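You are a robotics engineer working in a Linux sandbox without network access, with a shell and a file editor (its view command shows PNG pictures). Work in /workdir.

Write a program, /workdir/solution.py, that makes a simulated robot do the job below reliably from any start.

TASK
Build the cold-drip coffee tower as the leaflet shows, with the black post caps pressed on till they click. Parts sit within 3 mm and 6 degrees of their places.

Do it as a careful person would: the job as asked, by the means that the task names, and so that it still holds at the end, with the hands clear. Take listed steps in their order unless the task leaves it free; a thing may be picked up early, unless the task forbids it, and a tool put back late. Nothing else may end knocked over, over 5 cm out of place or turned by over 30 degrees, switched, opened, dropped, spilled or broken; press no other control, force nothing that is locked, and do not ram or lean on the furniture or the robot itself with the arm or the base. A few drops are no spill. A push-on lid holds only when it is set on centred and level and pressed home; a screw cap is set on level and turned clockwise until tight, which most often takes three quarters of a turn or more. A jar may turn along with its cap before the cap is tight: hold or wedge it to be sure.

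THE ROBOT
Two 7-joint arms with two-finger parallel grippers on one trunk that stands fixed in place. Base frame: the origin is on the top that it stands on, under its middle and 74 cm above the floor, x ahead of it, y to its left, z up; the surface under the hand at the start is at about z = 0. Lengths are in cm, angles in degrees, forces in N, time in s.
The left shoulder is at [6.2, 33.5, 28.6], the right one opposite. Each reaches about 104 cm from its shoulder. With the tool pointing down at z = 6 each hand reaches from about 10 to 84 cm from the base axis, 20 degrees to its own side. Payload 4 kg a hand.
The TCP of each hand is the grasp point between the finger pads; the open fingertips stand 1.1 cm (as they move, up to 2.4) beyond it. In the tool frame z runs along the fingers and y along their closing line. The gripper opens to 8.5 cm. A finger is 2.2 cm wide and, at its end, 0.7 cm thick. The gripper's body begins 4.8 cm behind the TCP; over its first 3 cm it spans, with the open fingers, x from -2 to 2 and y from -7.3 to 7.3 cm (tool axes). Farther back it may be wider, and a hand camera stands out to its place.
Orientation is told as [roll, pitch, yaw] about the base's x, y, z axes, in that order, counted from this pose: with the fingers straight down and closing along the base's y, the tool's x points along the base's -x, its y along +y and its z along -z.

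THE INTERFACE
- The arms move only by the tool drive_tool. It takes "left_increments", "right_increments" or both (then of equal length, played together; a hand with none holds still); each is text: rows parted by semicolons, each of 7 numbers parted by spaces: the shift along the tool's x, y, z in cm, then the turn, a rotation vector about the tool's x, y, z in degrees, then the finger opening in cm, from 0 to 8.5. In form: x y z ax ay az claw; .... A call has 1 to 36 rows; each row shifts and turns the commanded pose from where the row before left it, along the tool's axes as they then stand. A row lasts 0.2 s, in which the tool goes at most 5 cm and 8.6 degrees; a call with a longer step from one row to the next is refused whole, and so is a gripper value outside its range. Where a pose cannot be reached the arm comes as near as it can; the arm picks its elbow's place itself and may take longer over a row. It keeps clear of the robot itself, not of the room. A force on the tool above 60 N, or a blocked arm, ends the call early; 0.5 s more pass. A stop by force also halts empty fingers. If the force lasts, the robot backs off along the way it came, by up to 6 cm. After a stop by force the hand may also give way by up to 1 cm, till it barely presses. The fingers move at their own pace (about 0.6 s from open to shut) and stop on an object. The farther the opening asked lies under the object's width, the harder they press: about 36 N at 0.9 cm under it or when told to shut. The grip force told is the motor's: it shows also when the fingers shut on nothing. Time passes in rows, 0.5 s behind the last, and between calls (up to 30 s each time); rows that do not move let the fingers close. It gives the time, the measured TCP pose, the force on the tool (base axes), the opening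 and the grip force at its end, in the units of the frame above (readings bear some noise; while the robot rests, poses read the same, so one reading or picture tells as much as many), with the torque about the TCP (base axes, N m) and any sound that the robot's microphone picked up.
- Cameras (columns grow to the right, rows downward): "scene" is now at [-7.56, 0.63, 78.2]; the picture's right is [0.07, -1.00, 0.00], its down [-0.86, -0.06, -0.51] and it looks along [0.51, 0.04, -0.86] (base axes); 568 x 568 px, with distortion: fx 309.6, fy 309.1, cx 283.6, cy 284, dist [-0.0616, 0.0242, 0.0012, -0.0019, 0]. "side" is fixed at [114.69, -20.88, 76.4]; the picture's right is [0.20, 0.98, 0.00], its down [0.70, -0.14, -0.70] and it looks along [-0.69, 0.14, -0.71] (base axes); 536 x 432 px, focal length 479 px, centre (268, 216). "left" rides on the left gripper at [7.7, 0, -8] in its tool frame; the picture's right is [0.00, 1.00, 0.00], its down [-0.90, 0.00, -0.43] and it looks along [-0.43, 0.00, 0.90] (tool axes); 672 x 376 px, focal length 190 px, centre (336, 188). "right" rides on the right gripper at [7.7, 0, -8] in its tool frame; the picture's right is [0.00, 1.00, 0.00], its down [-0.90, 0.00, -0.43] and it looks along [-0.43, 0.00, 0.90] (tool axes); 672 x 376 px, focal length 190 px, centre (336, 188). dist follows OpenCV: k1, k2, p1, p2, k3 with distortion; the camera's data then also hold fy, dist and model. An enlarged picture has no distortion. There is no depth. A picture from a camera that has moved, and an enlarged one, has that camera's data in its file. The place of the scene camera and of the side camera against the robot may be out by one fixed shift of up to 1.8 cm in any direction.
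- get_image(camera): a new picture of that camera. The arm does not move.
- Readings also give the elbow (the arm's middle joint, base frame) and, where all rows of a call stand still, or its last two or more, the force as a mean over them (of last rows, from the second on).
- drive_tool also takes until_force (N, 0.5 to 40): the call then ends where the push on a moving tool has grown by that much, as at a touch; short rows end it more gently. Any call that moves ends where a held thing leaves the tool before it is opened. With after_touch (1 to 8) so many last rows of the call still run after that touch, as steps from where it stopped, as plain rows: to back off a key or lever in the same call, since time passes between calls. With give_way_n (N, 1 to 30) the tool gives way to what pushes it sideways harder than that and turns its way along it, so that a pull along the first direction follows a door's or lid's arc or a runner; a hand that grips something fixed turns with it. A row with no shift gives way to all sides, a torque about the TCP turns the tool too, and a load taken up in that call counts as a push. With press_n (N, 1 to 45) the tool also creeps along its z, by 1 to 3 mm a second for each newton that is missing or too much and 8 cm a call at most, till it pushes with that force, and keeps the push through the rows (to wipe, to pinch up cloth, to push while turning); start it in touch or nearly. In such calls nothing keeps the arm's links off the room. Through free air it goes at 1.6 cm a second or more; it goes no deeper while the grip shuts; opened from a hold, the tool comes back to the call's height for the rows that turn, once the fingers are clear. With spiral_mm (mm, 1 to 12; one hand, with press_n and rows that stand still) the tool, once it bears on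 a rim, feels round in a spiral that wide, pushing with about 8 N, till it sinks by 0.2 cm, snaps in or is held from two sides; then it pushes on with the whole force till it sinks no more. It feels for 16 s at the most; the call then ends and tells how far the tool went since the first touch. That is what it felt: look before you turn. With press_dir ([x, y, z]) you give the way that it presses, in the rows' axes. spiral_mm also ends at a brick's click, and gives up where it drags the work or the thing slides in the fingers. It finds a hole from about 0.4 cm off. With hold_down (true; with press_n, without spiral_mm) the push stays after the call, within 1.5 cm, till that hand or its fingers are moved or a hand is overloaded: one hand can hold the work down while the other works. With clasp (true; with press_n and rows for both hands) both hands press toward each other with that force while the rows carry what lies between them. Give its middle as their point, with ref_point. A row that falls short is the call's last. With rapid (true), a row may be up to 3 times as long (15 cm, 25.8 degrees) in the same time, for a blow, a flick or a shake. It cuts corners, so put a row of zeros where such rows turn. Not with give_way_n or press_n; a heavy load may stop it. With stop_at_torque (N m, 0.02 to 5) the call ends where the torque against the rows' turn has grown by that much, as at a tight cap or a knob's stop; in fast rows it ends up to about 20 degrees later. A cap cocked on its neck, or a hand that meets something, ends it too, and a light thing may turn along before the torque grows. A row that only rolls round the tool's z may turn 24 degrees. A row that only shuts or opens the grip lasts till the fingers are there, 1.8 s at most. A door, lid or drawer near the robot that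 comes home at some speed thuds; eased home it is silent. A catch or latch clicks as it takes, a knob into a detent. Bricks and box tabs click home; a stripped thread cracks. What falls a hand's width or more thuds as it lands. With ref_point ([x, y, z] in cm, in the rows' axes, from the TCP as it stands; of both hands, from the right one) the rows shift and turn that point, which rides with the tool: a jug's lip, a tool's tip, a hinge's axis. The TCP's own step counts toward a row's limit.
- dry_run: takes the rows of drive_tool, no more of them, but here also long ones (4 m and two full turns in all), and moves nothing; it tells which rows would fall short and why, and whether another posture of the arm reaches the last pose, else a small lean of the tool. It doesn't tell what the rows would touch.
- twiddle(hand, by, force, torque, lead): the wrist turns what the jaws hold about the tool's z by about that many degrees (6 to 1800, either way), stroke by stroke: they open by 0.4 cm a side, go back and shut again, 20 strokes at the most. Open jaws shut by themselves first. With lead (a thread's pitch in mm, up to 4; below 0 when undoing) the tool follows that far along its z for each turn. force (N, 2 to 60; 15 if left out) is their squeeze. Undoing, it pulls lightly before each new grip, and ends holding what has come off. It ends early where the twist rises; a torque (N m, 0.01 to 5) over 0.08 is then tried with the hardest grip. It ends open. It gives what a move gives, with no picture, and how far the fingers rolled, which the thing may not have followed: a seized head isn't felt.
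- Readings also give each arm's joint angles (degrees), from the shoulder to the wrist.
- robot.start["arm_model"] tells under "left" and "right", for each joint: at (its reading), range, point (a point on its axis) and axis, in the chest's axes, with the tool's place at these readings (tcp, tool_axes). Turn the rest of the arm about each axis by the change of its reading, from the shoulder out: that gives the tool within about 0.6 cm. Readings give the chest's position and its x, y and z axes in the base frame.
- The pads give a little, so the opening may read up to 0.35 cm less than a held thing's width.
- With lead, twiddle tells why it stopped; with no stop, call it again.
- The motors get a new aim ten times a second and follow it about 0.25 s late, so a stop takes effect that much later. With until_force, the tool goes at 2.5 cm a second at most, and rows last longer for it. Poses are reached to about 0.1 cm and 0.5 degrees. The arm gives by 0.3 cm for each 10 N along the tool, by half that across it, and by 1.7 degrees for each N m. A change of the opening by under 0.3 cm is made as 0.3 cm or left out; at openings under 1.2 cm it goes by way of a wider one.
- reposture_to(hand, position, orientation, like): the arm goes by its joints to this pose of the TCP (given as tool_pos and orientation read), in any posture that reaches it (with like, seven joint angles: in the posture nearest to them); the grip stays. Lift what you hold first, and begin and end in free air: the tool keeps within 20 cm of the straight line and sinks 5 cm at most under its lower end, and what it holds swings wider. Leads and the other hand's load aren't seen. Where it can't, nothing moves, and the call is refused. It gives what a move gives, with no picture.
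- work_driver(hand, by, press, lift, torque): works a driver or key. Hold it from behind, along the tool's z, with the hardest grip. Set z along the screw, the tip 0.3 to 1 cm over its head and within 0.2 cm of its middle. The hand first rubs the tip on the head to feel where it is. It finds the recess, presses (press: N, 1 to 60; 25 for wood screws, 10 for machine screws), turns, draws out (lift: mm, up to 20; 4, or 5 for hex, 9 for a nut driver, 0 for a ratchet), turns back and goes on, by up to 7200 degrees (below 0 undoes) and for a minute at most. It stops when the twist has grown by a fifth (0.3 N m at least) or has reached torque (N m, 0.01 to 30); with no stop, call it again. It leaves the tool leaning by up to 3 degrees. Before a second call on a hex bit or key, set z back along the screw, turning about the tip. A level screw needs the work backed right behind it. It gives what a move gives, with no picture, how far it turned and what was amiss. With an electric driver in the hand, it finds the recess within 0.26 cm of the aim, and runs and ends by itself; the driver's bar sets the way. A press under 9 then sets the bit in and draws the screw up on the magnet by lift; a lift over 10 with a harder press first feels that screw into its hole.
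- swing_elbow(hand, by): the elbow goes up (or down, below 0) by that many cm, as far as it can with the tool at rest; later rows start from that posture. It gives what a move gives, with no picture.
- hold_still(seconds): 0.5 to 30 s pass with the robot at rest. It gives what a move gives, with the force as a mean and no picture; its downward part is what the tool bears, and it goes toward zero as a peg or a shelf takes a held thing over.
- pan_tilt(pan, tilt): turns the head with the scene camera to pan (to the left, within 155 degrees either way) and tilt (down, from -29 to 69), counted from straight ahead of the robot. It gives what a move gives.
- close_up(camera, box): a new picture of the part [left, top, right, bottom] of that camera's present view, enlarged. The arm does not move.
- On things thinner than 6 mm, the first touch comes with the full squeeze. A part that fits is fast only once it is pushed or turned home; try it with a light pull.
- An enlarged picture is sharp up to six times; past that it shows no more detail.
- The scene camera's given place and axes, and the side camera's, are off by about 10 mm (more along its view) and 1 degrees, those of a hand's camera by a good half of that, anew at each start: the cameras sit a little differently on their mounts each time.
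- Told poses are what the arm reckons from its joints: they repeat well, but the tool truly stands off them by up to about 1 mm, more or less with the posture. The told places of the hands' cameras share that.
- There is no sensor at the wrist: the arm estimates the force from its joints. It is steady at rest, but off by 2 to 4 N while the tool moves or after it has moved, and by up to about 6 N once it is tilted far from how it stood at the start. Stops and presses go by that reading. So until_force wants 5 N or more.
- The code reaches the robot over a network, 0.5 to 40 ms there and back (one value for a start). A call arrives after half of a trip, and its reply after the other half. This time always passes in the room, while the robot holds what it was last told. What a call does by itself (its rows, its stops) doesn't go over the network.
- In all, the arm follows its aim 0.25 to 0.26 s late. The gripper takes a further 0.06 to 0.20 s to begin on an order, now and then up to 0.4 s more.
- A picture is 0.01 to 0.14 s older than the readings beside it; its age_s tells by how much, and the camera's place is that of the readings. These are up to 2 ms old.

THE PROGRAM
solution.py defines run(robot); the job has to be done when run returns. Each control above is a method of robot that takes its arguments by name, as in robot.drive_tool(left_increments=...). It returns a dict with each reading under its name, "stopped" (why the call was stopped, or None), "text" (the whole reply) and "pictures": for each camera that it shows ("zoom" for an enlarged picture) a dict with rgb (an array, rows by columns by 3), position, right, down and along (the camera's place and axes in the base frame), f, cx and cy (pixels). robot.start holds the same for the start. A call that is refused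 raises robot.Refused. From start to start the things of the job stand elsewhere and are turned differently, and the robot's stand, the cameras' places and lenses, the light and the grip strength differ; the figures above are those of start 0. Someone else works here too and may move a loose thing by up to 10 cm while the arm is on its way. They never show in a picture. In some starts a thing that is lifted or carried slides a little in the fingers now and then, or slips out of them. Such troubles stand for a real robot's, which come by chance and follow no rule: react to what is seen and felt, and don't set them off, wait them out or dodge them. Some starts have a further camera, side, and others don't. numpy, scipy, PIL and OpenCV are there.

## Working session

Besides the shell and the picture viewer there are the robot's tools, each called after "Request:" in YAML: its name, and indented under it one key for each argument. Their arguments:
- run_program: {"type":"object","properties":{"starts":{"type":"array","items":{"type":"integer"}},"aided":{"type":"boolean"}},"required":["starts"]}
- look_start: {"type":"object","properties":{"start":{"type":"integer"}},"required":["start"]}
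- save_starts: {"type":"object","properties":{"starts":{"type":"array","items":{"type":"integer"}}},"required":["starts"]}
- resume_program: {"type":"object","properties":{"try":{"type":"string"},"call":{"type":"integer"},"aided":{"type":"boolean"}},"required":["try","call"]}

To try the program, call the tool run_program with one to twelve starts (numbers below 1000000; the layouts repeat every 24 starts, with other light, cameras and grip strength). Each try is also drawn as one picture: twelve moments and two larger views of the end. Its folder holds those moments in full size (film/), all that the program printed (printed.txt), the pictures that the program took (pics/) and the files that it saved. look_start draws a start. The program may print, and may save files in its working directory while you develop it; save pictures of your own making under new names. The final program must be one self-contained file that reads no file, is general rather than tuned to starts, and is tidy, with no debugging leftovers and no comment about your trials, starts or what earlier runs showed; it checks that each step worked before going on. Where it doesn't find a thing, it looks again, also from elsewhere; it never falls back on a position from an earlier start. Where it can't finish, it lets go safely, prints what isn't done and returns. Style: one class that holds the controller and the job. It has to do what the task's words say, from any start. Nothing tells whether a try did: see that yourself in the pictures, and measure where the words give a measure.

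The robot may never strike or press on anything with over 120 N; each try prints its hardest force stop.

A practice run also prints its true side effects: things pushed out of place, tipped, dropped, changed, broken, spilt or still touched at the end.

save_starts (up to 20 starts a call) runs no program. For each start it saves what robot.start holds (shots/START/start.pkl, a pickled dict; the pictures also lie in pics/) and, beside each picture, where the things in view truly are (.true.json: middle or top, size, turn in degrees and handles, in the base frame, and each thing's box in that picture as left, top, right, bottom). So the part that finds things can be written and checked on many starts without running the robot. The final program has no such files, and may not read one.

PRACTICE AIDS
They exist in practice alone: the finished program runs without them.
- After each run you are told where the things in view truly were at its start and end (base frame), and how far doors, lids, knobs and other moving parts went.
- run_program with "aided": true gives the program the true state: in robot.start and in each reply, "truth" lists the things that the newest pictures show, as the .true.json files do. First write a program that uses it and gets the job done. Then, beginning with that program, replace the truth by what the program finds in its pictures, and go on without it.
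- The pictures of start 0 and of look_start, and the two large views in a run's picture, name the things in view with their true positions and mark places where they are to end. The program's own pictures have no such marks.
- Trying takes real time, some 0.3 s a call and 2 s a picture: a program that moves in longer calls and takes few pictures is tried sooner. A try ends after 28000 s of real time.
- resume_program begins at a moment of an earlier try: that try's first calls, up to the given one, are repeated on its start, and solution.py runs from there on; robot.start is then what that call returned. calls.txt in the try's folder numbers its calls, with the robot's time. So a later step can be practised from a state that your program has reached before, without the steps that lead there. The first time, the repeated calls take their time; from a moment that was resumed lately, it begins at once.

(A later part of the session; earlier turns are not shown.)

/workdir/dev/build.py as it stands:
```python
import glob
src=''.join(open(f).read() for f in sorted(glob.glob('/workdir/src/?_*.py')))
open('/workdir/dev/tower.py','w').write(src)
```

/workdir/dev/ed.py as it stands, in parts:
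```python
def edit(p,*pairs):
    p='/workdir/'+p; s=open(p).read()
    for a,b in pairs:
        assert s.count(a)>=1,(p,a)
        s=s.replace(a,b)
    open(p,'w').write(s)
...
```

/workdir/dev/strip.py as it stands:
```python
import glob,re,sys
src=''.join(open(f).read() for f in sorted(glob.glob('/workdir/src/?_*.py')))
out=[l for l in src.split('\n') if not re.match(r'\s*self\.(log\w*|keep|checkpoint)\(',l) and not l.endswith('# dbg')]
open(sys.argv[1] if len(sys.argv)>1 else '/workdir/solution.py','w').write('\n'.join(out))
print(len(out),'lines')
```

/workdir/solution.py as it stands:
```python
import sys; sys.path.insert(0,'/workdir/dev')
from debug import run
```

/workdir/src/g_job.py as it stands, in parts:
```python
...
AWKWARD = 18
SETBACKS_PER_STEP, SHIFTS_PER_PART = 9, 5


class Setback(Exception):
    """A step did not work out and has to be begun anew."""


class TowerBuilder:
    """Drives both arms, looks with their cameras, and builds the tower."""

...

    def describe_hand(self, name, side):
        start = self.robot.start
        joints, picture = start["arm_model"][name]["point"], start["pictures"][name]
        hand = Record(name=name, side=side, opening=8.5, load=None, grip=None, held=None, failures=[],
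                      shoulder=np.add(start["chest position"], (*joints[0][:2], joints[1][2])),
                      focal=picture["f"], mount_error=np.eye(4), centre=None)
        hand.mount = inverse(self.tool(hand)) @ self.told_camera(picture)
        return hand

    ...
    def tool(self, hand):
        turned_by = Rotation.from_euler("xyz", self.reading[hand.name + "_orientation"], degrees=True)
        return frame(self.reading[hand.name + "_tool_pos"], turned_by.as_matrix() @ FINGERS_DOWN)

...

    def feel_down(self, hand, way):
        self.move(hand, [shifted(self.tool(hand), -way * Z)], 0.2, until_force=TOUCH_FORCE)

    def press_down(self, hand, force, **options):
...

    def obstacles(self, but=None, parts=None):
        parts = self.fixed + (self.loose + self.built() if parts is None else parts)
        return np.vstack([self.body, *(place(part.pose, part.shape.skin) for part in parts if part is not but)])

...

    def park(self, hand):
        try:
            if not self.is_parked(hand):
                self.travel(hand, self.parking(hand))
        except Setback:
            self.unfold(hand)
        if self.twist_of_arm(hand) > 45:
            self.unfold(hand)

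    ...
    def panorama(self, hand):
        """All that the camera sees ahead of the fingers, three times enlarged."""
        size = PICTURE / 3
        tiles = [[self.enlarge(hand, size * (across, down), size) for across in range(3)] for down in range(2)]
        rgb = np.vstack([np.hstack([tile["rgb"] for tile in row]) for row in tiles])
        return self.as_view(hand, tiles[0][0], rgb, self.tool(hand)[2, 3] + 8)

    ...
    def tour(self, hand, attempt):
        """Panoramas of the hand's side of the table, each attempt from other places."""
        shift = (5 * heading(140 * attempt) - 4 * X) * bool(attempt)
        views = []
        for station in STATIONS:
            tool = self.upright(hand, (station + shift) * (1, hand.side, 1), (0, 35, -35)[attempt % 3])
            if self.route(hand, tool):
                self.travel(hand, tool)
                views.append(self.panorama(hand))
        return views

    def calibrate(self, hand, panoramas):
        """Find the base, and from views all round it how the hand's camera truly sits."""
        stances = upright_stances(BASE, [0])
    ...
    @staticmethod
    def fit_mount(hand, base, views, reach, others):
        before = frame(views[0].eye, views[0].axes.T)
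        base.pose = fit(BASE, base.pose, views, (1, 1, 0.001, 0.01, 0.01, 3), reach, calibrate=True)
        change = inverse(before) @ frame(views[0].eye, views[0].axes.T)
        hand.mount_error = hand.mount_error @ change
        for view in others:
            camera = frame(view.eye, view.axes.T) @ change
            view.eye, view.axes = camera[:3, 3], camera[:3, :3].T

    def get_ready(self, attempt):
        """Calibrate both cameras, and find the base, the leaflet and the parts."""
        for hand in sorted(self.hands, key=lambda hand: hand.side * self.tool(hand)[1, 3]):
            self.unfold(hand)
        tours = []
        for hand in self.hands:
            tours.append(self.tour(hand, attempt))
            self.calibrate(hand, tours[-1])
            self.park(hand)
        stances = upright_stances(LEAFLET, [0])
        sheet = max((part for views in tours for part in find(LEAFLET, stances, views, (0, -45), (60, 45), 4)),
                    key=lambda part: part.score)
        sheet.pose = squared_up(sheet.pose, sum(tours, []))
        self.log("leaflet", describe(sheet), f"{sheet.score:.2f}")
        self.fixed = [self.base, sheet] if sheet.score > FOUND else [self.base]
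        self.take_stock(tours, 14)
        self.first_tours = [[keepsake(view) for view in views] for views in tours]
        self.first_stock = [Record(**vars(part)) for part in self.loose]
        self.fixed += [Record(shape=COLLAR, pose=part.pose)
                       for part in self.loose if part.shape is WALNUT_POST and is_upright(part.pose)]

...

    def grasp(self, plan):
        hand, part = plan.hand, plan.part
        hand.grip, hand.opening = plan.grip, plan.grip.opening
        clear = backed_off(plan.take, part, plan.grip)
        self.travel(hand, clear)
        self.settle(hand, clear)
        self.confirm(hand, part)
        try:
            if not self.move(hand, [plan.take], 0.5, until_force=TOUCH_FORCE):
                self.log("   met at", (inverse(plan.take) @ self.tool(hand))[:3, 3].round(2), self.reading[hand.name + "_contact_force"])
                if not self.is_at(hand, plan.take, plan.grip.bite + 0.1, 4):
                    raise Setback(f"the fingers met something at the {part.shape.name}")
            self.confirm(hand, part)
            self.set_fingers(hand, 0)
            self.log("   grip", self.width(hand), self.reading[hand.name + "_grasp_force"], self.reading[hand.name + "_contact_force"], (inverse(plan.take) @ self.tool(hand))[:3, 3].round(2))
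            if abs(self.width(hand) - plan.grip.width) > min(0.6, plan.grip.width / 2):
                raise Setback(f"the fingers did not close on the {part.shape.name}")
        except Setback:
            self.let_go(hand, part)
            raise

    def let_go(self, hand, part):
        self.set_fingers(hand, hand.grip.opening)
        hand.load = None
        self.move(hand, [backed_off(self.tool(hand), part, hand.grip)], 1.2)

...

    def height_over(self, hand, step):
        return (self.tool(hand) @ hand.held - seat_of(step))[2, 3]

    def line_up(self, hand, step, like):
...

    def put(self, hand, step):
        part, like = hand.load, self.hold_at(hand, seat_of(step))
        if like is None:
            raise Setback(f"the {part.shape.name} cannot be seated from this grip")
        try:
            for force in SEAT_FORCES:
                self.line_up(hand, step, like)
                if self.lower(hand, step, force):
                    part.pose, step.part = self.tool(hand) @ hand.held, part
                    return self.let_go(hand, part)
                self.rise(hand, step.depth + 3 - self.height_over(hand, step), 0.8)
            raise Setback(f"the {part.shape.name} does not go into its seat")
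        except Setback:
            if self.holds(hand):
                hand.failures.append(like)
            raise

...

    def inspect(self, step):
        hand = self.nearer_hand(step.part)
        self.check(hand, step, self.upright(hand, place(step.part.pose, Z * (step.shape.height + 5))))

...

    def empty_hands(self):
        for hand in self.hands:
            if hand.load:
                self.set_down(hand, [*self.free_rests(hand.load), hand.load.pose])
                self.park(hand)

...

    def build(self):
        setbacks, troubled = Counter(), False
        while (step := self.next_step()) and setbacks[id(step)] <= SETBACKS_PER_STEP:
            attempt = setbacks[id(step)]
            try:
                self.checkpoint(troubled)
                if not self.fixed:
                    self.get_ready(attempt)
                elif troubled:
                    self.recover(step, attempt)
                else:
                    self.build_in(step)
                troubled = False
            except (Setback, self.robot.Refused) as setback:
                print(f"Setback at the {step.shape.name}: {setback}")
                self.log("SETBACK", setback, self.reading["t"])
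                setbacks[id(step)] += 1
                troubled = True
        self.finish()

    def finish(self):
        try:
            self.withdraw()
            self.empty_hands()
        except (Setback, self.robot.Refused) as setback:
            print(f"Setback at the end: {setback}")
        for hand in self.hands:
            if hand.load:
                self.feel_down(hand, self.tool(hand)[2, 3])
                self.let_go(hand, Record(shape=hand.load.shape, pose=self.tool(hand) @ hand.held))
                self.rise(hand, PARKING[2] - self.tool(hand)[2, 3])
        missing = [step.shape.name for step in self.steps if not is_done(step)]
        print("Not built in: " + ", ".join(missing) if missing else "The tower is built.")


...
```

View /workdir/pics/m1.png

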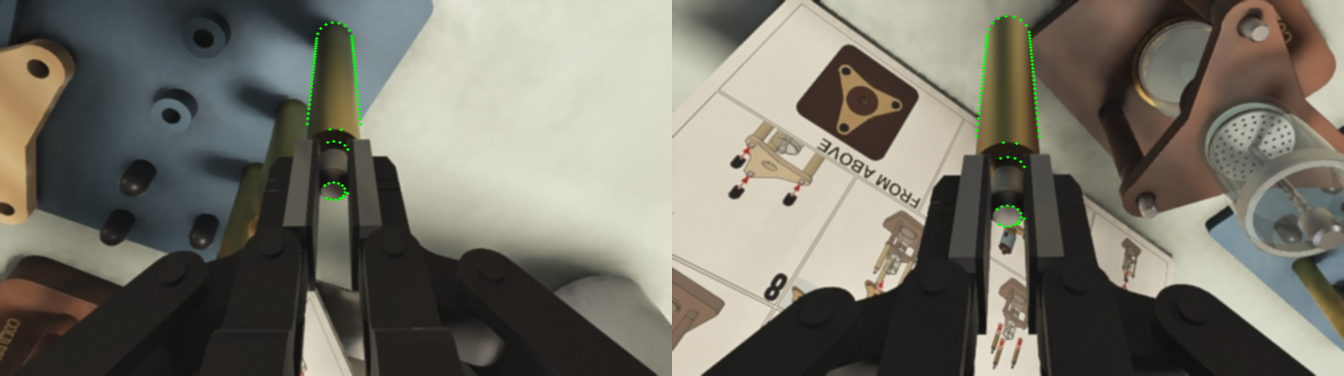

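```bash
cd /workdir; for s in 10 7 2 19; do echo "== $s"; grep "DROP\|   S \|shift to\|SETBACK\|met at\|set down\|drag\|^short\|^stopped" runs/026_start$s/log.txt | cut -c1-170; done
```

```text
== 10
DROP carafe [47. 23. 12.] width 0.0
SETBACK the carafe is not in the fingers 137.0
DROP walnut post [ 45. -41.  13.] width 2.0
DROP brass post [ 39. -36.  33.] width 0.0
SETBACK practice drop 484.8
   S  brass post [ 36.07 -32.77   2.3 ] tilt 91.2 score 0.32 merit 0.29 rival 0.25
shift to brass post [53.5  24.5   2.19] tilt 90.0
   set down brass post [53.62 24.59  2.17] tilt 89.8 [2.1, -0.3, -0.1]
DROP post cap [ 46. -17.  30.] width 0.0
SETBACK practice drop 799.6
   S  post cap [ 51.52 -14.85   0.89] tilt 89.6 score 0.56 merit 0.50 rival 0.26
   met at [ 0.07  0.   -0.66] [1.6, 0.3, 0.0]
SETBACK the fingers met something at the post cap 944.9
   S  post cap [ 51.53 -14.86   0.84] tilt 89.8 score 0.60 merit 0.38 rival 0.23
   met at [-0.03 -0.26 -0.83] [1.8, 0.7, 4.4]
SETBACK the fingers met something at the post cap 1036.0
   S  post cap [ 38.07 -32.73   1.2 ] tilt 34.0 score 0.28 merit 0.24 rival 0.26
SETBACK the post cap has been moved 1112.5
   S  post cap [ 51.54 -14.82   0.89] tilt 89.3 score 0.51 merit 0.23 rival 0.24
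   met at [-0.06  0.19 -0.92] [1.6, -1.2, 1.8]
SETBACK the fingers met something at the post cap 1198.7
   S  post cap [ 51.55 -14.84   0.85] tilt 90.7 score 0.55 merit 0.17 rival 0.25
shift to post cap [55.  24.5  2.1] tilt 90.0
   set down post cap [55.02 24.52  2.15] tilt 90.0 [1.5, -0.2, 1.6]
DROP brass dripper [36.  1. 32.] width 0.0
SETBACK practice drop 1378.8
   S BAD brass dripper [ 26.85 -57.49   2.07] tilt 60.3 score 0.28 merit 0.12 rival 0.22 [([37.4, 2.2, 3.6], 57)]
SETBACK the brass dripper has gone from its place 1442.7
   S  brass dripper [37.48  2.16  3.6 ] tilt 57.1 score 0.44 merit 0.40 rival 0.28
shift to brass dripper [52.5  25.    2.64] tilt 58.0
   set down brass dripper [52.58 25.03  2.67] tilt 57.9 [0.9, 3.2, -1.0]
DROP funnel lid [61. 48.  9.] width 0.0
SETBACK the funnel lid is not in the fingers 1668.1
== 7
stopped: stopped in row 5 (left hand): the held thing left the tool; the commanded pose is now the measured one
SETBACK stopped in row 5 (left hand): the held thing left the tool; the commanded pose is now the measured one 136.7
SETBACK the carafe is not in the fingers 174.6
   S  carafe [35.34 18.47  5.22] tilt 0.4 score 0.57 merit 0.57 rival 0.22
stopped: stopped in row 5 (right hand): the held thing left the tool; the commanded pose is now the measured one
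SETBACK the brass post is not in the fingers 623.6
   S  brass post [ 38.72 -33.37   2.3 ] tilt 90.1 score 0.46 merit 0.42 rival 0.27
shift to brass post [50.   24.5   7.15] tilt 0.0
   set down brass post [50.   24.51  7.2 ] tilt 0.3 [1.1, -3.0, -0.9]
DROP brass post [36.  1. 30.] width 0.0
SETBACK practice drop 774.6
   S  brass post [33.4  10.69  2.49] tilt 107.7 score 0.58 merit 0.52 rival 0.29
DROP brass dripper [38.  4. 32.] width 0.0
SETBACK practice drop 1156.2
   S  brass dripper [40.68 14.84  1.55] tilt 58.0 score 0.49 merit 0.44 rival 0.23
DROP funnel lid [56. 11. 42.] width 0.0
SETBACK practice drop 1310.7
short [44. 44. 38.] [-0.1  2.  48.3] t: 1314.0
   S  funnel lid [59.4  13.27  1.61] tilt 179.6 score 0.68 merit 0.61 rival 0.24
shift to funnel lid [45.   24.    2.85] tilt 140.0
   set down funnel lid [45.05 23.99  2.93] tilt 140.1 [-2.4, 2.8, -0.3]
shift to funnel lid [45.   24.    4.09] tilt 28.0
   set down funnel lid [45.01 23.97  3.92] tilt 28.6 [1.1, 1.8, -1.2]
short [42.  29.5  8.5] [ -53.3    4.  -163.3] t: 1493.2
SETBACK the left hand falls short 1493.2
short [44. 44. 38.] [-32.1 -19.4 -86.9] t: 1495.8
   S  funnel lid [44.45 24.71  2.91] tilt 0.6 score 0.62 merit 0.62 rival 0.25
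== 2
   S  funnel lid [62.59 49.34  2.25] tilt 15.2 score 0.62 merit 0.56 rival 0.25
   S  steel filter [36.84 14.68  1.48] tilt 104.4 score 0.50 merit 0.45 rival 0.25
shift to steel filter [25.5  39.    4.82] tilt 0.0
DROP steel filter [35. 23. 17.] width 0.0
SETBACK practice drop 149.3
   S  funnel lid [62.6  49.35  2.21] tilt 15.1 score 0.63 merit 0.56 rival 0.24
   S  steel filter [39.67 21.62  1.99] tilt 113.8 score 0.46 merit 0.42 rival 0.24
shift to steel filter [25.5  39.5   4.82] tilt 0.0
   set down steel filter [25.49 39.64  3.73] tilt 0.2 [0.0, 0.6, -0.8]
SETBACK the brewing cup has been moved 492.9
   S  steel filter [25.4  39.63  3.67] tilt 0.5 score 0.66 merit 0.66 rival 0.24
   S  funnel lid [62.59 49.34  2.24] tilt 15.1 score 0.63 merit 0.56 rival 0.22
   S  brewing cup [42.39 41.6   5.03] tilt 0.4 score 0.50 merit 0.50 rival 0.20
DROP brewing cup [44. 39. 19.] width 0.0
SETBACK practice drop 573.1
   S  steel filter [25.45 39.6   3.65] tilt 0.6 score 0.67 merit 0.67 rival 0.28
   S  funnel lid [62.58 49.35  2.19] tilt 15.0 score 0.60 merit 0.54 rival 0.20
   S  brewing cup [41.99 41.67  5.05] tilt 0.2 score 0.53 merit 0.53 rival 0.23
DROP post cap [ 40. -16.   9.] width 0.0
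SETBACK the post cap is not in the fingers 937.1
   S  funnel lid [62.59 49.36  2.23] tilt 15.2 score 0.61 merit 0.55 rival 0.22
DROP brass dripper [47. 12. 32.] width 0.0
SETBACK practice drop 1114.0
   S  funnel lid [62.58 49.36  2.25] tilt 15.1 score 0.63 merit 0.57 rival 0.23
   S  brass dripper [55.31 22.22  3.18] tilt 179.9 score 0.63 merit 0.57 rival 0.23
shift to brass dripper [45.   30.    4.03] tilt 105.0
   set down brass dripper [44.93 30.07  3.12] tilt 104.7 [0.9, -0.1, 2.3]
SETBACK the brass dripper did not stay where it was put 1209.4
   S  funnel lid [62.59 49.37  2.18] tilt 14.9 score 0.61 merit 0.55 rival 0.21
   S  brass dripper [45.38 31.22  2.64] tilt 57.8 score 0.59 merit 0.53 rival 0.28
DROP water funnel [52. 54. 13.] width 0.0
SETBACK the water funnel is not in the fingers 1331.7
   S  funnel lid [62.6  49.33  2.24] tilt 15.1 score 0.60 merit 0.54 rival 0.21
== 19
   S  funnel lid [52.84 38.92  2.67] tilt 29.2 score 0.55 merit 0.50 rival 0.24
DROP carafe [50. 10. 18.] width 0.0
SETBACK practice drop 142.9
   S  carafe [47.87  6.28  6.21] tilt 0.2 score 0.58 merit 0.58 rival 0.22
   S  funnel lid [52.84 38.91  2.7 ] tilt 29.3 score 0.56 merit 0.51 rival 0.24
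DROP walnut post [ 46. -18.  28.] width 0.0
SETBACK practice drop 257.4
   S  funnel lid [52.84 38.92  2.7 ] tilt 29.1 score 0.54 merit 0.48 rival 0.20
   S  walnut post [ 46.29 -20.41   1.92] tilt 102.2 score 0.54 merit 0.48 rival 0.24
shift to walnut post [30.5  29.    2.19] tilt 90.0
   set down walnut post [30.54 28.97  1.09] tilt 89.9 [0.9, -1.5, 0.6]
DROP steel filter [55. 14. 12.] width 0.0
SETBACK the steel filter is not in the fingers 594.6
   S  steel filter [55.03 14.47  4.89] tilt 0.4 score 0.62 merit 0.62 rival 0.24
   S  funnel lid [52.85 38.9   2.69] tilt 29.2 score 0.59 merit 0.53 rival 0.19
DROP brass post [ 42. -17.  30.] width 0.0
SETBACK practice drop 767.5
   S  brass post [ 43.37 -14.71   2.44] tilt 74.6 score 0.61 merit 0.55 rival 0.21
   S  funnel lid [52.85 38.91  2.71] tilt 29.1 score 0.58 merit 0.52 rival 0.20
stopped: stopped in row 8 (right hand): the held thing left the tool; the commanded pose is now the measured one
SETBACK stopped in row 8 (right hand): the held thing left the tool; the commanded pose is now the measured one 865.2
   S  brass post [ 38.56 -29.89   7.15] tilt 0.1 score 0.60 merit 0.60 rival 0.30
   S  brass post [ 43.37 -14.7    2.41] tilt 74.6 score 0.63 merit 0.56 rival 0.30
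   S  funnel lid [52.82 38.96  2.6 ] tilt 28.8 score 0.57 merit 0.52 rival 0.19
```

```bash
cd /workdir; mv dev/drops.json dev/drops_heavy.json; sed -i 's/^SETBACKS_PER_STEP, SHIFTS_PER_PART = 9, 5/SETBACKS_PER_STEP, SHIFTS_PER_PART = 11, 5/' src/g_job.py; python3 dev/build.py; python3 -c "
import sys; sys.path.insert(0,'dev'); import debug"; df -h /workdir | tail -1
```

```text
/dev/vda        252G   15G   67G  19% /
```

Request:
run_program:
  starts: [96,97,98,99,100,101,102]
  aided: true

```text
start 96: the program ran to its end; ended at 804 s after 619 calls; force stops 0; side effects: none; picture: runs/027_start96/film.png
truly, at the start (base frame, cm): coffee tower base middle [40.2, -8.0, 1.3], turned 129.0 degrees; walnut post middle [71.1, -36.4, 7.8], turned 135.0 degrees; brass post middle [64.6, -39.1, 6.6], turned 135.0 degrees; walnut post middle [67.2, -32.5, 7.8], turned 135.0 degrees; brass post middle [60.7, -35.2, 6.6], turned 135.0 degrees; walnut post middle [63.3, -28.7, 7.8], turned 135.0 degrees; brass post middle [56.8, -31.3, 6.6], turned 135.0 degrees; walnut shelf middle [76.2, -24.1, 2.5], turned 135.0 degrees; maple shelf middle [67.0, -18.6, 2.5], turned -165.0 degrees; coffee carafe middle [27.9, 9.7, 5.2], turned -56.0 degrees; brewing cup middle [22.2, 19.1, 5.0], turned 139.0 degrees; steel filter middle [44.8, 11.2, 3.6], turned -170.0 degrees; brass dripper middle [22.2, 3.4, 3.2], turned -180.0 degrees; water funnel middle [12.6, 13.8, 5.6], turned -171.0 degrees; funnel lid middle [23.6, 38.8, 2.8], turned 110.0 degrees; post cap middle [59.4, -24.1, 2.3], turned 45.0 degrees
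truly, at the end (base frame, cm): coffee tower base middle [40.2, -8.0, 1.3], turned 129.0 degrees; walnut post middle [46.3, -10.3, 7.5], turned 178.0 degrees; brass post middle [46.4, -10.4, 18.7], turned 164.0 degrees; walnut post middle [39.2, -1.5, 7.5], turned 158.0 degrees; brass post middle [35.1, -12.1, 18.7], turned -174.0 degrees; walnut post middle [35.0, -12.1, 7.5], turned -177.0 degrees; brass post middle [39.2, -1.4, 18.7], turned -165.0 degrees; walnut shelf middle [38.9, -9.0, 12.2], turned 129.0 degrees; maple shelf middle [41.8, -8.5, 23.2], turned -111.0 degrees; coffee carafe middle [40.2, -8.0, 6.2], turned -60.0 degrees; brewing cup middle [40.2, -8.0, 14.9], turned 119.0 degrees; steel filter middle [40.3, -7.9, 16.7], turned 167.0 degrees; brass dripper middle [40.3, -8.0, 23.3], turned 174.0 degrees; water funnel middle [40.3, -8.0, 28.4], turned -60.0 degrees; funnel lid middle [40.3, -8.0, 33.6], turned 146.0 degrees; post cap middle [35.1, -12.1, 24.8], turned 91.0 degrees
The tower is built.
built 17 real 1606 s

start 97: the program ran to its end; ended at 809 s after 631 calls; force stops 0; side effects: none; picture: runs/027_start97/film.png
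truly, at the start (base frame, cm): coffee tower base middle [45.6, -7.8, 1.3], turned 105.0 degrees; walnut post middle [44.5, -46.0, 7.8], turned 90.0 degrees; brass post middle [38.0, -43.3, 6.6], turned 90.0 degrees; walnut post middle [44.5, -40.5, 7.8], turned 90.0 degrees; brass post middle [38.0, -37.8, 6.6], turned 90.0 degrees; walnut post middle [44.5, -35.0, 7.8], turned 90.0 degrees; brass post middle [38.0, -32.3, 6.6], turned 90.0 degrees; walnut shelf middle [56.8, -40.9, 2.5], turned 90.0 degrees; maple shelf middle [54.2, -30.5, 2.5], turned 150.0 degrees; coffee carafe middle [52.8, 18.8, 5.2], turned 111.0 degrees; brewing cup middle [47.5, 27.7, 5.0], turned 95.0 degrees; steel filter middle [35.5, 17.0, 4.8], turned 175.0 degrees; brass dripper middle [54.1, 28.5, 3.2], turned -173.0 degrees; water funnel middle [64.4, 36.1, 5.6], turned 118.0 degrees; funnel lid middle [65.1, 4.1, 1.6], turned 140.0 degrees; post cap middle [45.0, -29.0, 2.3], turned 0.0 degrees
truly, at the end (base frame, cm): coffee tower base middle [45.6, -7.8, 1.3], turned 105.0 degrees; walnut post middle [39.2, -9.4, 7.5], turned -178.0 degrees; brass post middle [50.3, -12.5, 18.7], turned 132.0 degrees; walnut post middle [50.3, -12.5, 7.5], turned 163.0 degrees; brass post middle [47.3, -1.4, 18.7], turned -158.0 degrees; walnut post middle [47.3, -1.4, 7.5], turned 131.0 degrees; brass post middle [39.3, -9.4, 18.7], turned 115.0 degrees; walnut shelf middle [44.0, -8.2, 12.2], turned 105.0 degrees; maple shelf middle [46.8, -9.0, 23.2], turned -136.0 degrees; coffee carafe middle [45.6, -7.7, 6.2], turned 76.0 degrees; brewing cup middle [45.6, -7.8, 14.9], turned 61.0 degrees; steel filter middle [45.7, -7.8, 16.7], turned 115.0 degrees; brass dripper middle [45.6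, -7.8, 23.3], turned -153.0 degrees; water funnel middle [45.6, -7.8, 28.4], turned 76.0 degrees; funnel lid middle [45.7, -7.8, 33.6], turned 122.0 degrees; post cap middle [39.3, -9.4, 24.8], turned 11.0 degrees
The tower is built.
built 17 real 1169 s

start 98: the program ran to its end; ended at 864 s after 652 calls; force stops 0; side effects: none; picture: runs/027_start98/film.png
truly, at the start (base frame, cm): coffee tower base middle [46.4, 3.7, 1.3], turned 66.0 degrees; walnut post middle [44.5, -36.0, 7.8], turned 90.0 degrees; brass post middle [38.0, -33.3, 6.6], turned 90.0 degrees; walnut post middle [44.5, -30.5, 7.8], turned 90.0 degrees; brass post middle [38.0, -27.8, 6.6], turned 90.0 degrees; walnut post middle [44.5, -25.0, 7.8], turned 90.0 degrees; brass post middle [38.0, -22.3, 6.6], turned 90.0 degrees; walnut shelf middle [56.8, -30.9, 2.5], turned 90.0 degrees; maple shelf middle [54.2, -20.5, 2.5], turned 150.0 degrees; coffee carafe middle [57.6, 23.6, 5.2], turned 118.0 degrees; brewing cup middle [45.6, 34.5, 5.0], turned 89.0 degrees; steel filter middle [36.9, 14.5, 1.4], turned 178.0 degrees; brass dripper middle [46.8, 27.8, 3.2], turned -76.0 degrees; water funnel middle [51.5, 54.2, 4.4], turned -117.0 degrees; funnel lid middle [62.5, 49.2, 2.1], turned 133.0 degrees; post cap middle [45.0, -19.0, 2.3], turned 0.0 degrees
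truly, at the end (base frame, cm): coffee tower base middle [46.4, 3.7, 1.3], turned 66.0 degrees; walnut post middle [40.4, 6.4, 7.5], turned -171.0 degrees; brass post middle [51.8, 7.5, 18.7], turned 135.0 degrees; walnut post middle [51.8, 7.5, 7.5], turned 124.0 degrees; brass post middle [47.1, -2.9, 18.7], turned 60.0 degrees; walnut post middle [47.0, -2.9, 7.5], turned 77.0 degrees; brass post middle [40.4, 6.4, 18.7], turned 118.0 degrees; walnut shelf middle [46.6, 2.1, 12.2], turned -175.0 degrees; maple shelf middle [46.6, 2.0, 23.2], turned -174.0 degrees; coffee carafe middle [46.4, 3.7, 6.2], turned 103.0 degrees; brewing cup middle [46.4, 3.8, 14.9], turned 62.0 degrees; steel filter middle [46.4, 3.7, 16.7], turned -60.0 degrees; brass dripper middle [46.4, 3.6, 23.3], turned -59.0 degrees; water funnel middle [46.4, 3.7, 28.4], turned -170.0 degrees; funnel lid middle [46.4, 3.7, 33.6], turned 74.0 degrees; post cap middle [40.4, 6.4, 24.8], turned -57.0 degrees
The tower is built.
built 17 real 1155 s

start 99: the program ran to its end; ended at 828 s after 648 calls; force stops 0; side effects: none; picture: runs/027_start99/film.png
truly, at the start (base frame, cm): coffee tower base middle [43.7, -1.7, 1.3], turned 84.0 degrees; walnut post middle [45.1, -45.7, 7.8], turned 92.0 degrees; brass post middle [38.5, -43.3, 6.6], turned 92.0 degrees; walnut post middle [44.9, -40.2, 7.8], turned 92.0 degrees; brass post middle [38.3, -37.8, 6.6], turned 92.0 degrees; walnut post middle [44.7, -34.7, 7.8], turned 92.0 degrees; brass post middle [38.1, -32.3, 6.6], turned 92.0 degrees; walnut shelf middle [57.3, -40.2, 2.5], turned 92.0 degrees; maple shelf middle [54.2, -29.9, 2.5], turned 152.0 degrees; coffee carafe middle [52.5, 14.5, 5.2],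 turned 0.0 degrees; brewing cup middle [48.0, 25.7, 5.0], turned 89.0 degrees; steel filter middle [39.0, 28.0, 4.8], turned 144.0 degrees; brass dripper middle [37.3, 15.1, 3.2], turned -179.0 degrees; water funnel middle [51.1, 41.5, 4.4], turned -95.0 degrees; funnel lid middle [61.5, 17.8, 2.8], turned 77.0 degrees; post cap middle [45.0, -28.7, 2.3], turned 2.0 degrees
truly, at the end (base frame, cm): coffee tower base middle [43.7, -1.7, 1.3], turned 84.0 degrees; walnut post middle [37.1, -1.0, 7.5], turned -173.0 degrees; brass post middle [47.6, 3.6, 18.7], turned -165.0 degrees; walnut post middle [46.3, -7.8, 7.5], turned -139.0 degrees; brass post middle [37.2, -1.0, 18.7], turned -167.0 degrees; walnut post middle [47.6, 3.6, 7.5], turned 146.0 degrees; brass post middle [46.3, -7.8, 18.7], turned 128.0 degrees; walnut shelf middle [42.0, -1.6, 12.2], turned 84.0 degrees; maple shelf middle [44.4, -3.3, 23.2], turned -157.0 degrees; coffee carafe middle [43.7, -1.7, 6.2], turned -23.0 degrees; brewing cup middle [43.7, -1.8, 14.9], turned 59.0 degrees; steel filter middle [43.7, -1.9, 16.7], turned 112.0 degrees; brass dripper middle [43.7, -1.7, 23.3], turned 126.0 degrees; water funnel middle [43.7, -1.7, 28.4], turned -148.0 degrees; funnel lid middle [43.6, -1.7, 33.6], turned 60.0 degrees; post cap middle [37.2, -1.0, 24.8], turned -18.0 degrees
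The tower is built.
built 17 real 1462 s

start 100: the program ran to its end; ended at 780 s after 616 calls; force stops 0; side effects: none; picture: runs/027_start100/film.png
truly, at the start (base frame, cm): coffee tower base middle [45.9, -8.0, 1.3], turned 114.0 degrees; walnut post middle [44.5, -46.0, 7.8], turned 90.0 degrees; brass post middle [38.0, -43.3, 6.6], turned 90.0 degrees; walnut post middle [44.5, -40.5, 7.8], turned 90.0 degrees; brass post middle [38.0, -37.8, 6.6], turned 90.0 degrees; walnut post middle [44.5, -35.0, 7.8], turned 90.0 degrees; brass post middle [38.0, -32.3, 6.6], turned 90.0 degrees; walnut shelf middle [56.8, -40.9, 2.5], turned 90.0 degrees; maple shelf middle [54.2, -30.5, 2.5], turned 150.0 degrees; coffee carafe middle [54.7, 16.5, 5.2], turned -88.0 degrees; brewing cup middle [47.0, 27.3, 5.0], turned 86.0 degrees; steel filter middle [39.4, 18.7, 4.8], turned 88.0 degrees; brass dripper middle [58.4, 26.0, 3.5], turned 86.0 degrees; water funnel middle [50.6, 37.0, 5.6], turned -101.0 degrees; funnel lid middle [66.4, 34.8, 2.5], turned -67.0 degrees; post cap middle [45.0, -29.0, 2.3], turned 0.0 degrees
truly, at the end (base frame, cm): coffee tower base middle [45.9, -8.0, 1.3], turned 114.0 degrees; walnut post middle [39.9, -10.7, 7.5], turned -178.0 degrees; brass post middle [39.9, -10.7, 18.7], turned 177.0 degrees; walnut post middle [51.3, -11.8, 7.5], turned 166.0 degrees; brass post middle [51.3, -11.8, 18.7], turned 176.0 degrees; walnut post middle [46.5, -1.4, 7.5], turned 120.0 degrees; brass post middle [46.6, -1.4, 18.7], turned 129.0 degrees; walnut shelf middle [44.4, -8.6, 12.2], turned 114.0 degrees; maple shelf middle [47.3, -8.9, 23.2], turned -126.0 degrees; coffee carafe middle [45.8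, -8.1, 6.2], turned -109.0 degrees; brewing cup middle [45.9, -7.9, 14.9], turned 23.0 degrees; steel filter middle [46.0, -8.0, 16.7], turned 53.0 degrees; brass dripper middle [45.9, -8.0, 23.3], turned 24.0 degrees; water funnel middle [45.9, -7.9, 28.4], turned -151.0 degrees; funnel lid middle [45.9, -7.9, 33.6], turned -109.0 degrees; post cap middle [39.9, -10.7, 24.8], turned 40.0 degrees
The tower is built.
built 17 real 1212 s

start 101: the program ran to its end; ended at 800 s after 623 calls; force stops 0; side effects: none; picture: runs/027_start101/film.png
truly, at the start (base frame, cm): coffee tower base middle [43.2, -7.3, 1.3], turned 88.0 degrees; walnut post middle [44.5, -46.0, 7.8], turned 90.0 degrees; brass post middle [38.0, -43.3, 6.6], turned 90.0 degrees; walnut post middle [44.5, -40.5, 7.8], turned 90.0 degrees; brass post middle [38.0, -37.8, 6.6], turned 90.0 degrees; walnut post middle [44.5, -35.0, 7.8], turned 90.0 degrees; brass post middle [38.0, -32.3, 6.6], turned 90.0 degrees; walnut shelf middle [56.8, -40.9, 2.5], turned 90.0 degrees; maple shelf middle [54.2, -30.5, 2.5], turned 150.0 degrees; coffee carafe middle [38.8, 9.4, 4.6], turned 89.0 degrees; brewing cup middle [47.0, 25.5, 5.0], turned 90.0 degrees; steel filter middle [54.1, 23.4, 4.8], turned 154.0 degrees; brass dripper middle [39.6, 17.7, 3.2], turned -10.0 degrees; water funnel middle [45.0, 44.0, 4.4], turned 23.0 degrees; funnel lid middle [58.2, 36.7, 2.8], turned 67.0 degrees; post cap middle [45.0, -29.0, 2.3], turned 0.0 degrees
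truly, at the end (base frame, cm): coffee tower base middle [43.2, -7.3, 1.3], turned 88.0 degrees; walnut post middle [36.5, -7.1, 7.5], turned -169.0 degrees; brass post middle [46.7, -1.7, 18.7], turned -171.0 degrees; walnut post middle [46.3, -13.1, 7.5], turned 145.0 degrees; brass post middle [36.5, -7.1, 18.7], turned -164.0 degrees; walnut post middle [46.7, -1.7, 7.5], turned 144.0 degrees; brass post middle [46.3, -13.1, 18.7], turned 115.0 degrees; walnut shelf middle [41.5, -7.2, 12.2], turned 88.0 degrees; maple shelf middle [44.0, -8.8, 23.2], turned -152.0 degrees; coffee carafe middle [43.1, -7.3, 6.2], turned 105.0 degrees; brewing cup middle [43.1, -7.3, 14.9], turned 52.0 degrees; steel filter middle [43.1, -7.4, 16.7], turned 102.0 degrees; brass dripper middle [43.1, -7.4, 23.3], turned -74.0 degrees; water funnel middle [43.2, -7.4, 28.4], turned -36.0 degrees; funnel lid middle [43.2, -7.4, 33.6], turned -2.0 degrees; post cap middle [46.7, -1.7, 24.8], turned -33.0 degrees
The tower is built.
built 17 real 1506 s

start 102: the program ran to its end; ended at 995 s after 787 calls; force stops 0; side effects: none; picture: runs/027_start102/film.png
truly, at the start (base frame, cm): coffee tower base middle [46.4, -4.4, 1.3], turned 90.0 degrees; walnut post middle [44.5, -46.0, 7.8], turned 90.0 degrees; brass post middle [38.0, -43.3, 6.6], turned 90.0 degrees; walnut post middle [44.5, -40.5, 7.8], turned 90.0 degrees; brass post middle [38.0, -37.8, 6.6], turned 90.0 degrees; walnut post middle [44.5, -35.0, 7.8], turned 90.0 degrees; brass post middle [38.0, -32.3, 6.6], turned 90.0 degrees; walnut shelf middle [56.8, -40.9, 2.5], turned 90.0 degrees; maple shelf middle [54.2, -30.5, 2.5], turned 150.0 degrees; coffee carafe middle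 [37.5, 9.0, 4.5], turned 179.0 degrees; brewing cup middle [48.3, 25.1, 5.0], turned 85.0 degrees; steel filter middle [58.4, 8.5, 4.2], turned -50.0 degrees; brass dripper middle [59.8, 0.3, 2.0], turned 13.0 degrees; water funnel middle [47.4, 44.4, 2.9], turned 172.0 degrees; funnel lid middle [61.2, 35.8, 2.8], turned -35.0 degrees; post cap middle [45.0, -29.0, 2.3], turned 0.0 degrees
truly, at the end (base frame, cm): coffee tower base middle [46.4, -4.4, 1.3], turned 90.0 degrees; walnut post middle [39.8, -4.4, 7.5], turned -165.0 degrees; brass post middle [49.7, -10.0, 18.7], turned 132.0 degrees; walnut post middle [49.7, -10.1, 7.5], turned 137.0 degrees; brass post middle [49.8, 1.3, 18.7], turned -169.0 degrees; walnut post middle [49.7, 1.3, 7.5], turned 145.0 degrees; brass post middle [39.8, -4.3, 18.7], turned 132.0 degrees; walnut shelf middle [44.8, -4.4, 12.2], turned 90.0 degrees; maple shelf middle [47.3, -5.8, 23.2], turned -150.0 degrees; coffee carafe middle [46.5, -4.4, 6.2], turned -75.0 degrees; brewing cup middle [46.4, -4.5, 14.9], turned 44.0 degrees; steel filter middle [46.4, -4.3, 16.7], turned -49.0 degrees; brass dripper middle [46.5, -4.4, 23.3], turned 66.0 degrees; water funnel middle [46.6, -4.4, 28.4], turned 14.0 degrees; funnel lid middle [46.6, -4.4, 33.6], turned -54.0 degrees; post cap middle [49.7, -10.0, 24.8], turned 2.0 degrees
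Setback at the carafe: stopped in row 4 (left hand): the held thing left the tool; the commanded pose is now the measured one
Setback at the maple shelf: stopped in row 9 (right hand): the held thing left the tool; the commanded pose is now the measured one
The tower is built.
built 17 real 1901 s
```

```bash
cd /workdir; python3 dev/strip.py /tmp/s.py; awk 'length>120{print FILENAME":"NR": "length" "$0}' /tmp/s.py; python3 -m pyflakes /tmp/s.py 2>&1 | head; python3 - <<'EOF'
import ast,collections,re
src=open('/tmp/s.py').read(); t=ast.parse(src)
words=collections.Counter(re.findall(r'[A-Za-z_]\w*',src))
for n in ast.walk(t):
    if isinstance(n,ast.FunctionDef):
        if words[n.name]<2: print('unused def',n.name)
        names=collections.Counter(x.id for x in ast.walk(n) if isinstance(x,ast.Name) and isinstance(x.ctx,ast.Load))
        for x in ast.walk(n):
            if isinstance(x,ast.Name) and isinstance(x.ctx,ast.Store) and x.id not in names and x.id!='_': print('unused var',n.name,x.id)
        for a in n.args.args:
            if a.arg not in names and a.arg!='self': print('unused arg',n.name,a.arg)
for n in t.body:
    if isinstance(n,ast.Assign):
        for x in ast.walk(n.targets[0]):
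            if isinstance(x,ast.Name) and words[x.id]<2: print('unused const',x.id)
print([n.name for n in ast.walk(t) if isinstance(n,ast.FunctionDef) and not ast.get_docstring(n)])
print([n.name for n in t.body if isinstance(n,ast.ClassDef)])
EOF
grep -n "^$" /tmp/s.py | awk -F: 'NR>2 && $1==p+1 && p==q+1{print "3 blanks at",$1} {q=p;p=$1}'; grep -n -B3 "^# -----" /tmp/s.py | cut -c1-90
```

```text
1794 lines
/tmp/s.py:1362: 125         """A candidate's score, less what speaks against it: earlier failures, its pose, and edges that were there before."""
python3.13: No module named pyflakes
unused def run
unused def __init__
['unit', 'dot', 'angle_between', 'bearing', 'heading', 'wrap', 'frame', 'shifted', 'place', 'inverse', 'tilt_of', 'is_upright', 'among', 'grid', 'span', 'base_plate', 'is_done', 'share_shown', 'project', 'inside', 'sample', 'resting', 'gaps_to_floor', 'run', 'spot', 'step', 'worth', 'best', 'room', 'lifted', '__init__', 'describe_hand', 'tool', 'width', 'holds', 'is_at', 'rise', 'feel_down', 'set_fingers', 'built', 'obstacles', 'load_points', 'route', 'parking', 'is_parked', 'park', 'told_camera', 'enlarge', 'as_view', 'fit_mount', 'next_step', 'grasp', 'let_go', 'height_over', 'put', 'inspect', 'empty_hands', 'build', 'finish', 'agreement', 'matches', 'effort', 'above', 'sticks']
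['Setback', 'TowerBuilder']
15-from scipy.spatial.transform import Rotation
16-
17-
18:# ------------------------------------------------------------------ geometry
--
128-                      for k in range(times)])
129-
130-
131:# ------------------------------------------------------------ the kit's parts
--
342-    return np.linalg.norm(miss[:, 3]) < SEATED and np.linalg.norm(miss[:, :3], 2) < np
343-
344-
345:# -------------------------------------------------------------- edge matching
--
529-    return Record(**{**vars(view), "image": cv2.convertScaleAbs(view.image), "directio
530-
531-
532:# ------------------------------------------------------------------ searching
--
775-            yield shifted(stance, place(stance, shape.middle) * (-1, -1, 0)), merit
776-
777-
778:# ------------------------------------------------------------------- planning
--
1001-        if best_room > min(2.5, climbing_room - 0.2):
1002-            break
1003-    return best
1004:# -------------------------------------------------------------------- the job
```

```bash
cd /workdir; grep -h "^SETBACK" runs/0[12]*/log.txt | sed -E 's/ [0-9.]+$//; s/row [0-9]+/row N/; s/(carafe|walnut post|walnut shelf|brewing cup|steel filter|brass post|maple shelf|post cap|brass dripper|water funnel|funnel lid)/X/; s/(left|right) hand/H/' | cut -c1-170 | sort | uniq -c | sort -rn; grep -l Traceback runs/*/printed.txt; grep -h "N: \|shove" runs/02[2-7]*/log.txt | awk '{print $1,$2,$4}' | sort | uniq -c | sort -rn | head
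```

```text
     84 SETBACK no X is in sight and reach
     83 SETBACK practice drop
     40 SETBACK the X has gone from its place
     23 SETBACK the X is not in the fingers
     19 SETBACK the fingers did not close on the X
     17 SETBACK the X has been moved
     14 SETBACK the X cannot be seated from this grip
     14 SETBACK stopped in row N (H): the held thing left the tool; the commanded pose is now the measured one
     10 SETBACK the X is not where it was
     10 SETBACK the X cannot be set down from this grip
      9 SETBACK the H finds no free way
      9 SETBACK the H fell short
      7 SETBACK the fingers met something at the X
      5 SETBACK the X does not sit in its place
      4 SETBACK the H falls short
      3 SETBACK the fingers find no room at the X
      3 SETBACK the X does not go into its seat
      2 SETBACK the X did not stay where it was put
runs/005_start7/printed.txt
runs/012_start3/printed.txt
     20 25 N: True
```

```bash
cd /workdir; python3 - <<'EOF'
import re,glob,collections,numpy as np
D=collections.defaultdict(list)
for f in glob.glob('runs/02[2-7]*/log.txt'):
    for l in open(f):
        m=re.match(r'\s+TRUE (.*?) \| (\w+) \[(.*?)\] (\S+) (\S+) own \[(.*?)\]',l)
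        if m:
            t=np.array(m.group(3).split(),float); o=np.array(m.group(6).split(),float)
            if np.linalg.norm(t-o)<1: D[m.group(1)].append([*t,*o,float(m.group(5))])
for k,v in D.items():
    v=np.array(v); r=np.hypot(v[:,0],v[:,1]); ro=np.hypot(v[:,2],v[:,3])
    if np.median(r)<0.5: print(f'{k:14s}',len(v),'true mean',v[:,:2].mean(0).round(2),'sd',v[:,:2].std(0).round(2),'r',np.percentile(r,[50,90,100]).round(2),'own mean',v[:,2:4].mean(0).round(2),'r',np.percentile(ro,[50,90,100]).round(2),'tilt',v[:,4].max())
    elif np.median(r)>5: print(f'{k:14s}',len(v),'radial',np.percentile(r-6.6,[0,10,50,90,100]).round(2),'tilt',v[:,4].max())
EOF
```

```text
coffee carafe  56 true mean [-0.04  0.06] sd [0.06 0.06] r [0.1  0.14 0.22] own mean [-0.05  0.05] r [0.08 0.19 0.22] tilt 0.0
walnut post    136 radial [-0.1  -0.07  0.01  0.06  0.17] tilt 1.0
brewing cup    37 true mean [ 0.02 -0.02] sd [0.06 0.07] r [0.1  0.14 0.2 ] own mean [-0.01 -0.02] r [0.08 0.11 0.18] tilt 0.0
steel filter   62 true mean [0.06 0.02] sd [0.07 0.09] r [0.1  0.14 0.28] own mean [0.03 0.02] r [0.12 0.18 0.24] tilt 0.0
brass post     189 radial [-0.1  -0.07  0.01  0.06  0.14] tilt 0.0
post cap       34 radial [-0.1  -0.08 -0.02  0.07  0.16] tilt 0.0
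brass dripper  28 true mean [0.05 0.02] sd [0.07 0.08] r [0.1  0.14 0.2 ] own mean [0.02 0.02] r [0.08 0.13 0.21] tilt 0.0
water funnel   45 true mean [0.08 0.05] sd [0.1  0.07] r [0.14 0.22 0.22] own mean [0.03 0.04] r [0.08 0.15 0.19] tilt 0.0
funnel lid     21 true mean [0.08 0.  ] sd [0.09 0.07] r [0.1  0.2  0.28] own mean [ 0.05 -0.02] r [0.07 0.16 0.18] tilt 0.0
```

```bash
cd /workdir/dev; cat > e35.py <<'EOF'
from ed import *
edit('src/g_job.py',
('''

class Setback(Exception):
    """A step did not work out and has to be begun anew."""

''','''
# Raised where a step does not work out and has to be begun anew.
Setback = RuntimeError

'''),
('''        """A candidate's score, less what speaks against it: earlier failures, its pose, and edges that were there before."""''',
 '''        """A candidate's score, less what speaks against it: its pose, failed grips, and edges that were always there."""'''),
('''                views.append(self.panorama(hand))
        return views
''','''                views.append(self.panorama(hand))
        if len(views) < 2:
            raise Setback(f"the {hand.name} hand finds no places to look round from")
        return views
'''),
('''key=lambda hand: hand.side * self.tool(hand)[1, 3]):''','''key=lambda hand: hand.side * self.tool(hand)[1, 3], reverse=attempt % 2 == 1):'''),
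('''    def describe_hand(self, name, side):
''','''    def describe_hand(self, name, side):
        """A hand's record: its camera, its load, the grip on it, and where that lies in the tool's frame (held)."""
'''),
('''    def feel_down(self, hand, way):
''','''    def feel_down(self, hand, way):
        """Go down slowly, by this way or till the hand touches something."""
'''),
('''    def obstacles(self, but=None, parts=None):
''','''    def obstacles(self, but=None, parts=None):
        """Points all over the robot's body and the things on the table."""
'''),
('''    def park(self, hand):
''','''    def park(self, hand):
        """Go to the parking place, and untwist the arm there if need be."""
'''),
('''    def fit_mount(hand, base, views, reach, others):
''','''    def fit_mount(hand, base, views, reach, others):
        """Fit the base and the camera's mount to the views; the other views get the same correction."""
'''),
('''    def grasp(self, plan):
''','''    def grasp(self, plan):
        """Close the fingers on the plan's part; their width tells whether they have it."""
'''),
('''    def let_go(self, hand, part):
''','''    def let_go(self, hand, part):
        """Open the fingers and draw them back from the part."""
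'''),
('''    def height_over(self, hand, step):
''','''    def height_over(self, hand, step):
        """How far the hand's load is above the step's seat."""
'''),
('''    def put(self, hand, step):
''','''    def put(self, hand, step):
        """Seat the hand's load, at the second go with more force, and let go of it."""
'''),
('''    def inspect(self, step):
''','''    def inspect(self, step):
        """Check a part that was built in earlier."""
'''),
('''    def empty_hands(self):
''','''    def empty_hands(self):
        """Set down what the hands hold on bare spots of the table."""
'''),
('''    def build(self):
''','''    def build(self):
        """Work through the leaflet, beginning a step anew after each setback."""
'''),
('''    def finish(self):
''','''    def finish(self):
        """Leave the hands empty and clear, and tell what isn't done."""
'''))
s=open('/workdir/src/f_planning.py').read().rstrip('\n')+'\n\n\n'; open('/workdir/src/f_planning.py','w').write(s)
EOF
python3 e35.py; cd ..; python3 dev/strip.py /tmp/s.py; awk 'length>120{print FILENAME":"NR": "length" "$0}' /tmp/s.py; python3 -c "
import ast;ast.parse(open('/tmp/s.py').read())"; grep -n "describe(\|self.log\|dbg" /tmp/s.py; cat dev/build.py
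```

```text
1810 lines
/tmp/s.py:1370: 121         """A candidate's score, less what speaks against it: its pose, failed grips, and edges that were always there."""
import glob
src=''.join(open(f).read() for f in sorted(glob.glob('/workdir/src/?_*.py')))
open('/workdir/dev/tower.py','w').write(src)
```

```bash
cd /workdir; sed -i 's/its pose, failed grips, and edges that were always there\./its pose, failed grips, and edges seen there before./' src/g_job.py; python3 dev/build.py; python3 -c "
import sys; sys.path.insert(0,'dev'); import debug"; cat solution.py
```

```text
import sys; sys.path.insert(0,'/workdir/dev')
from debug import run
```

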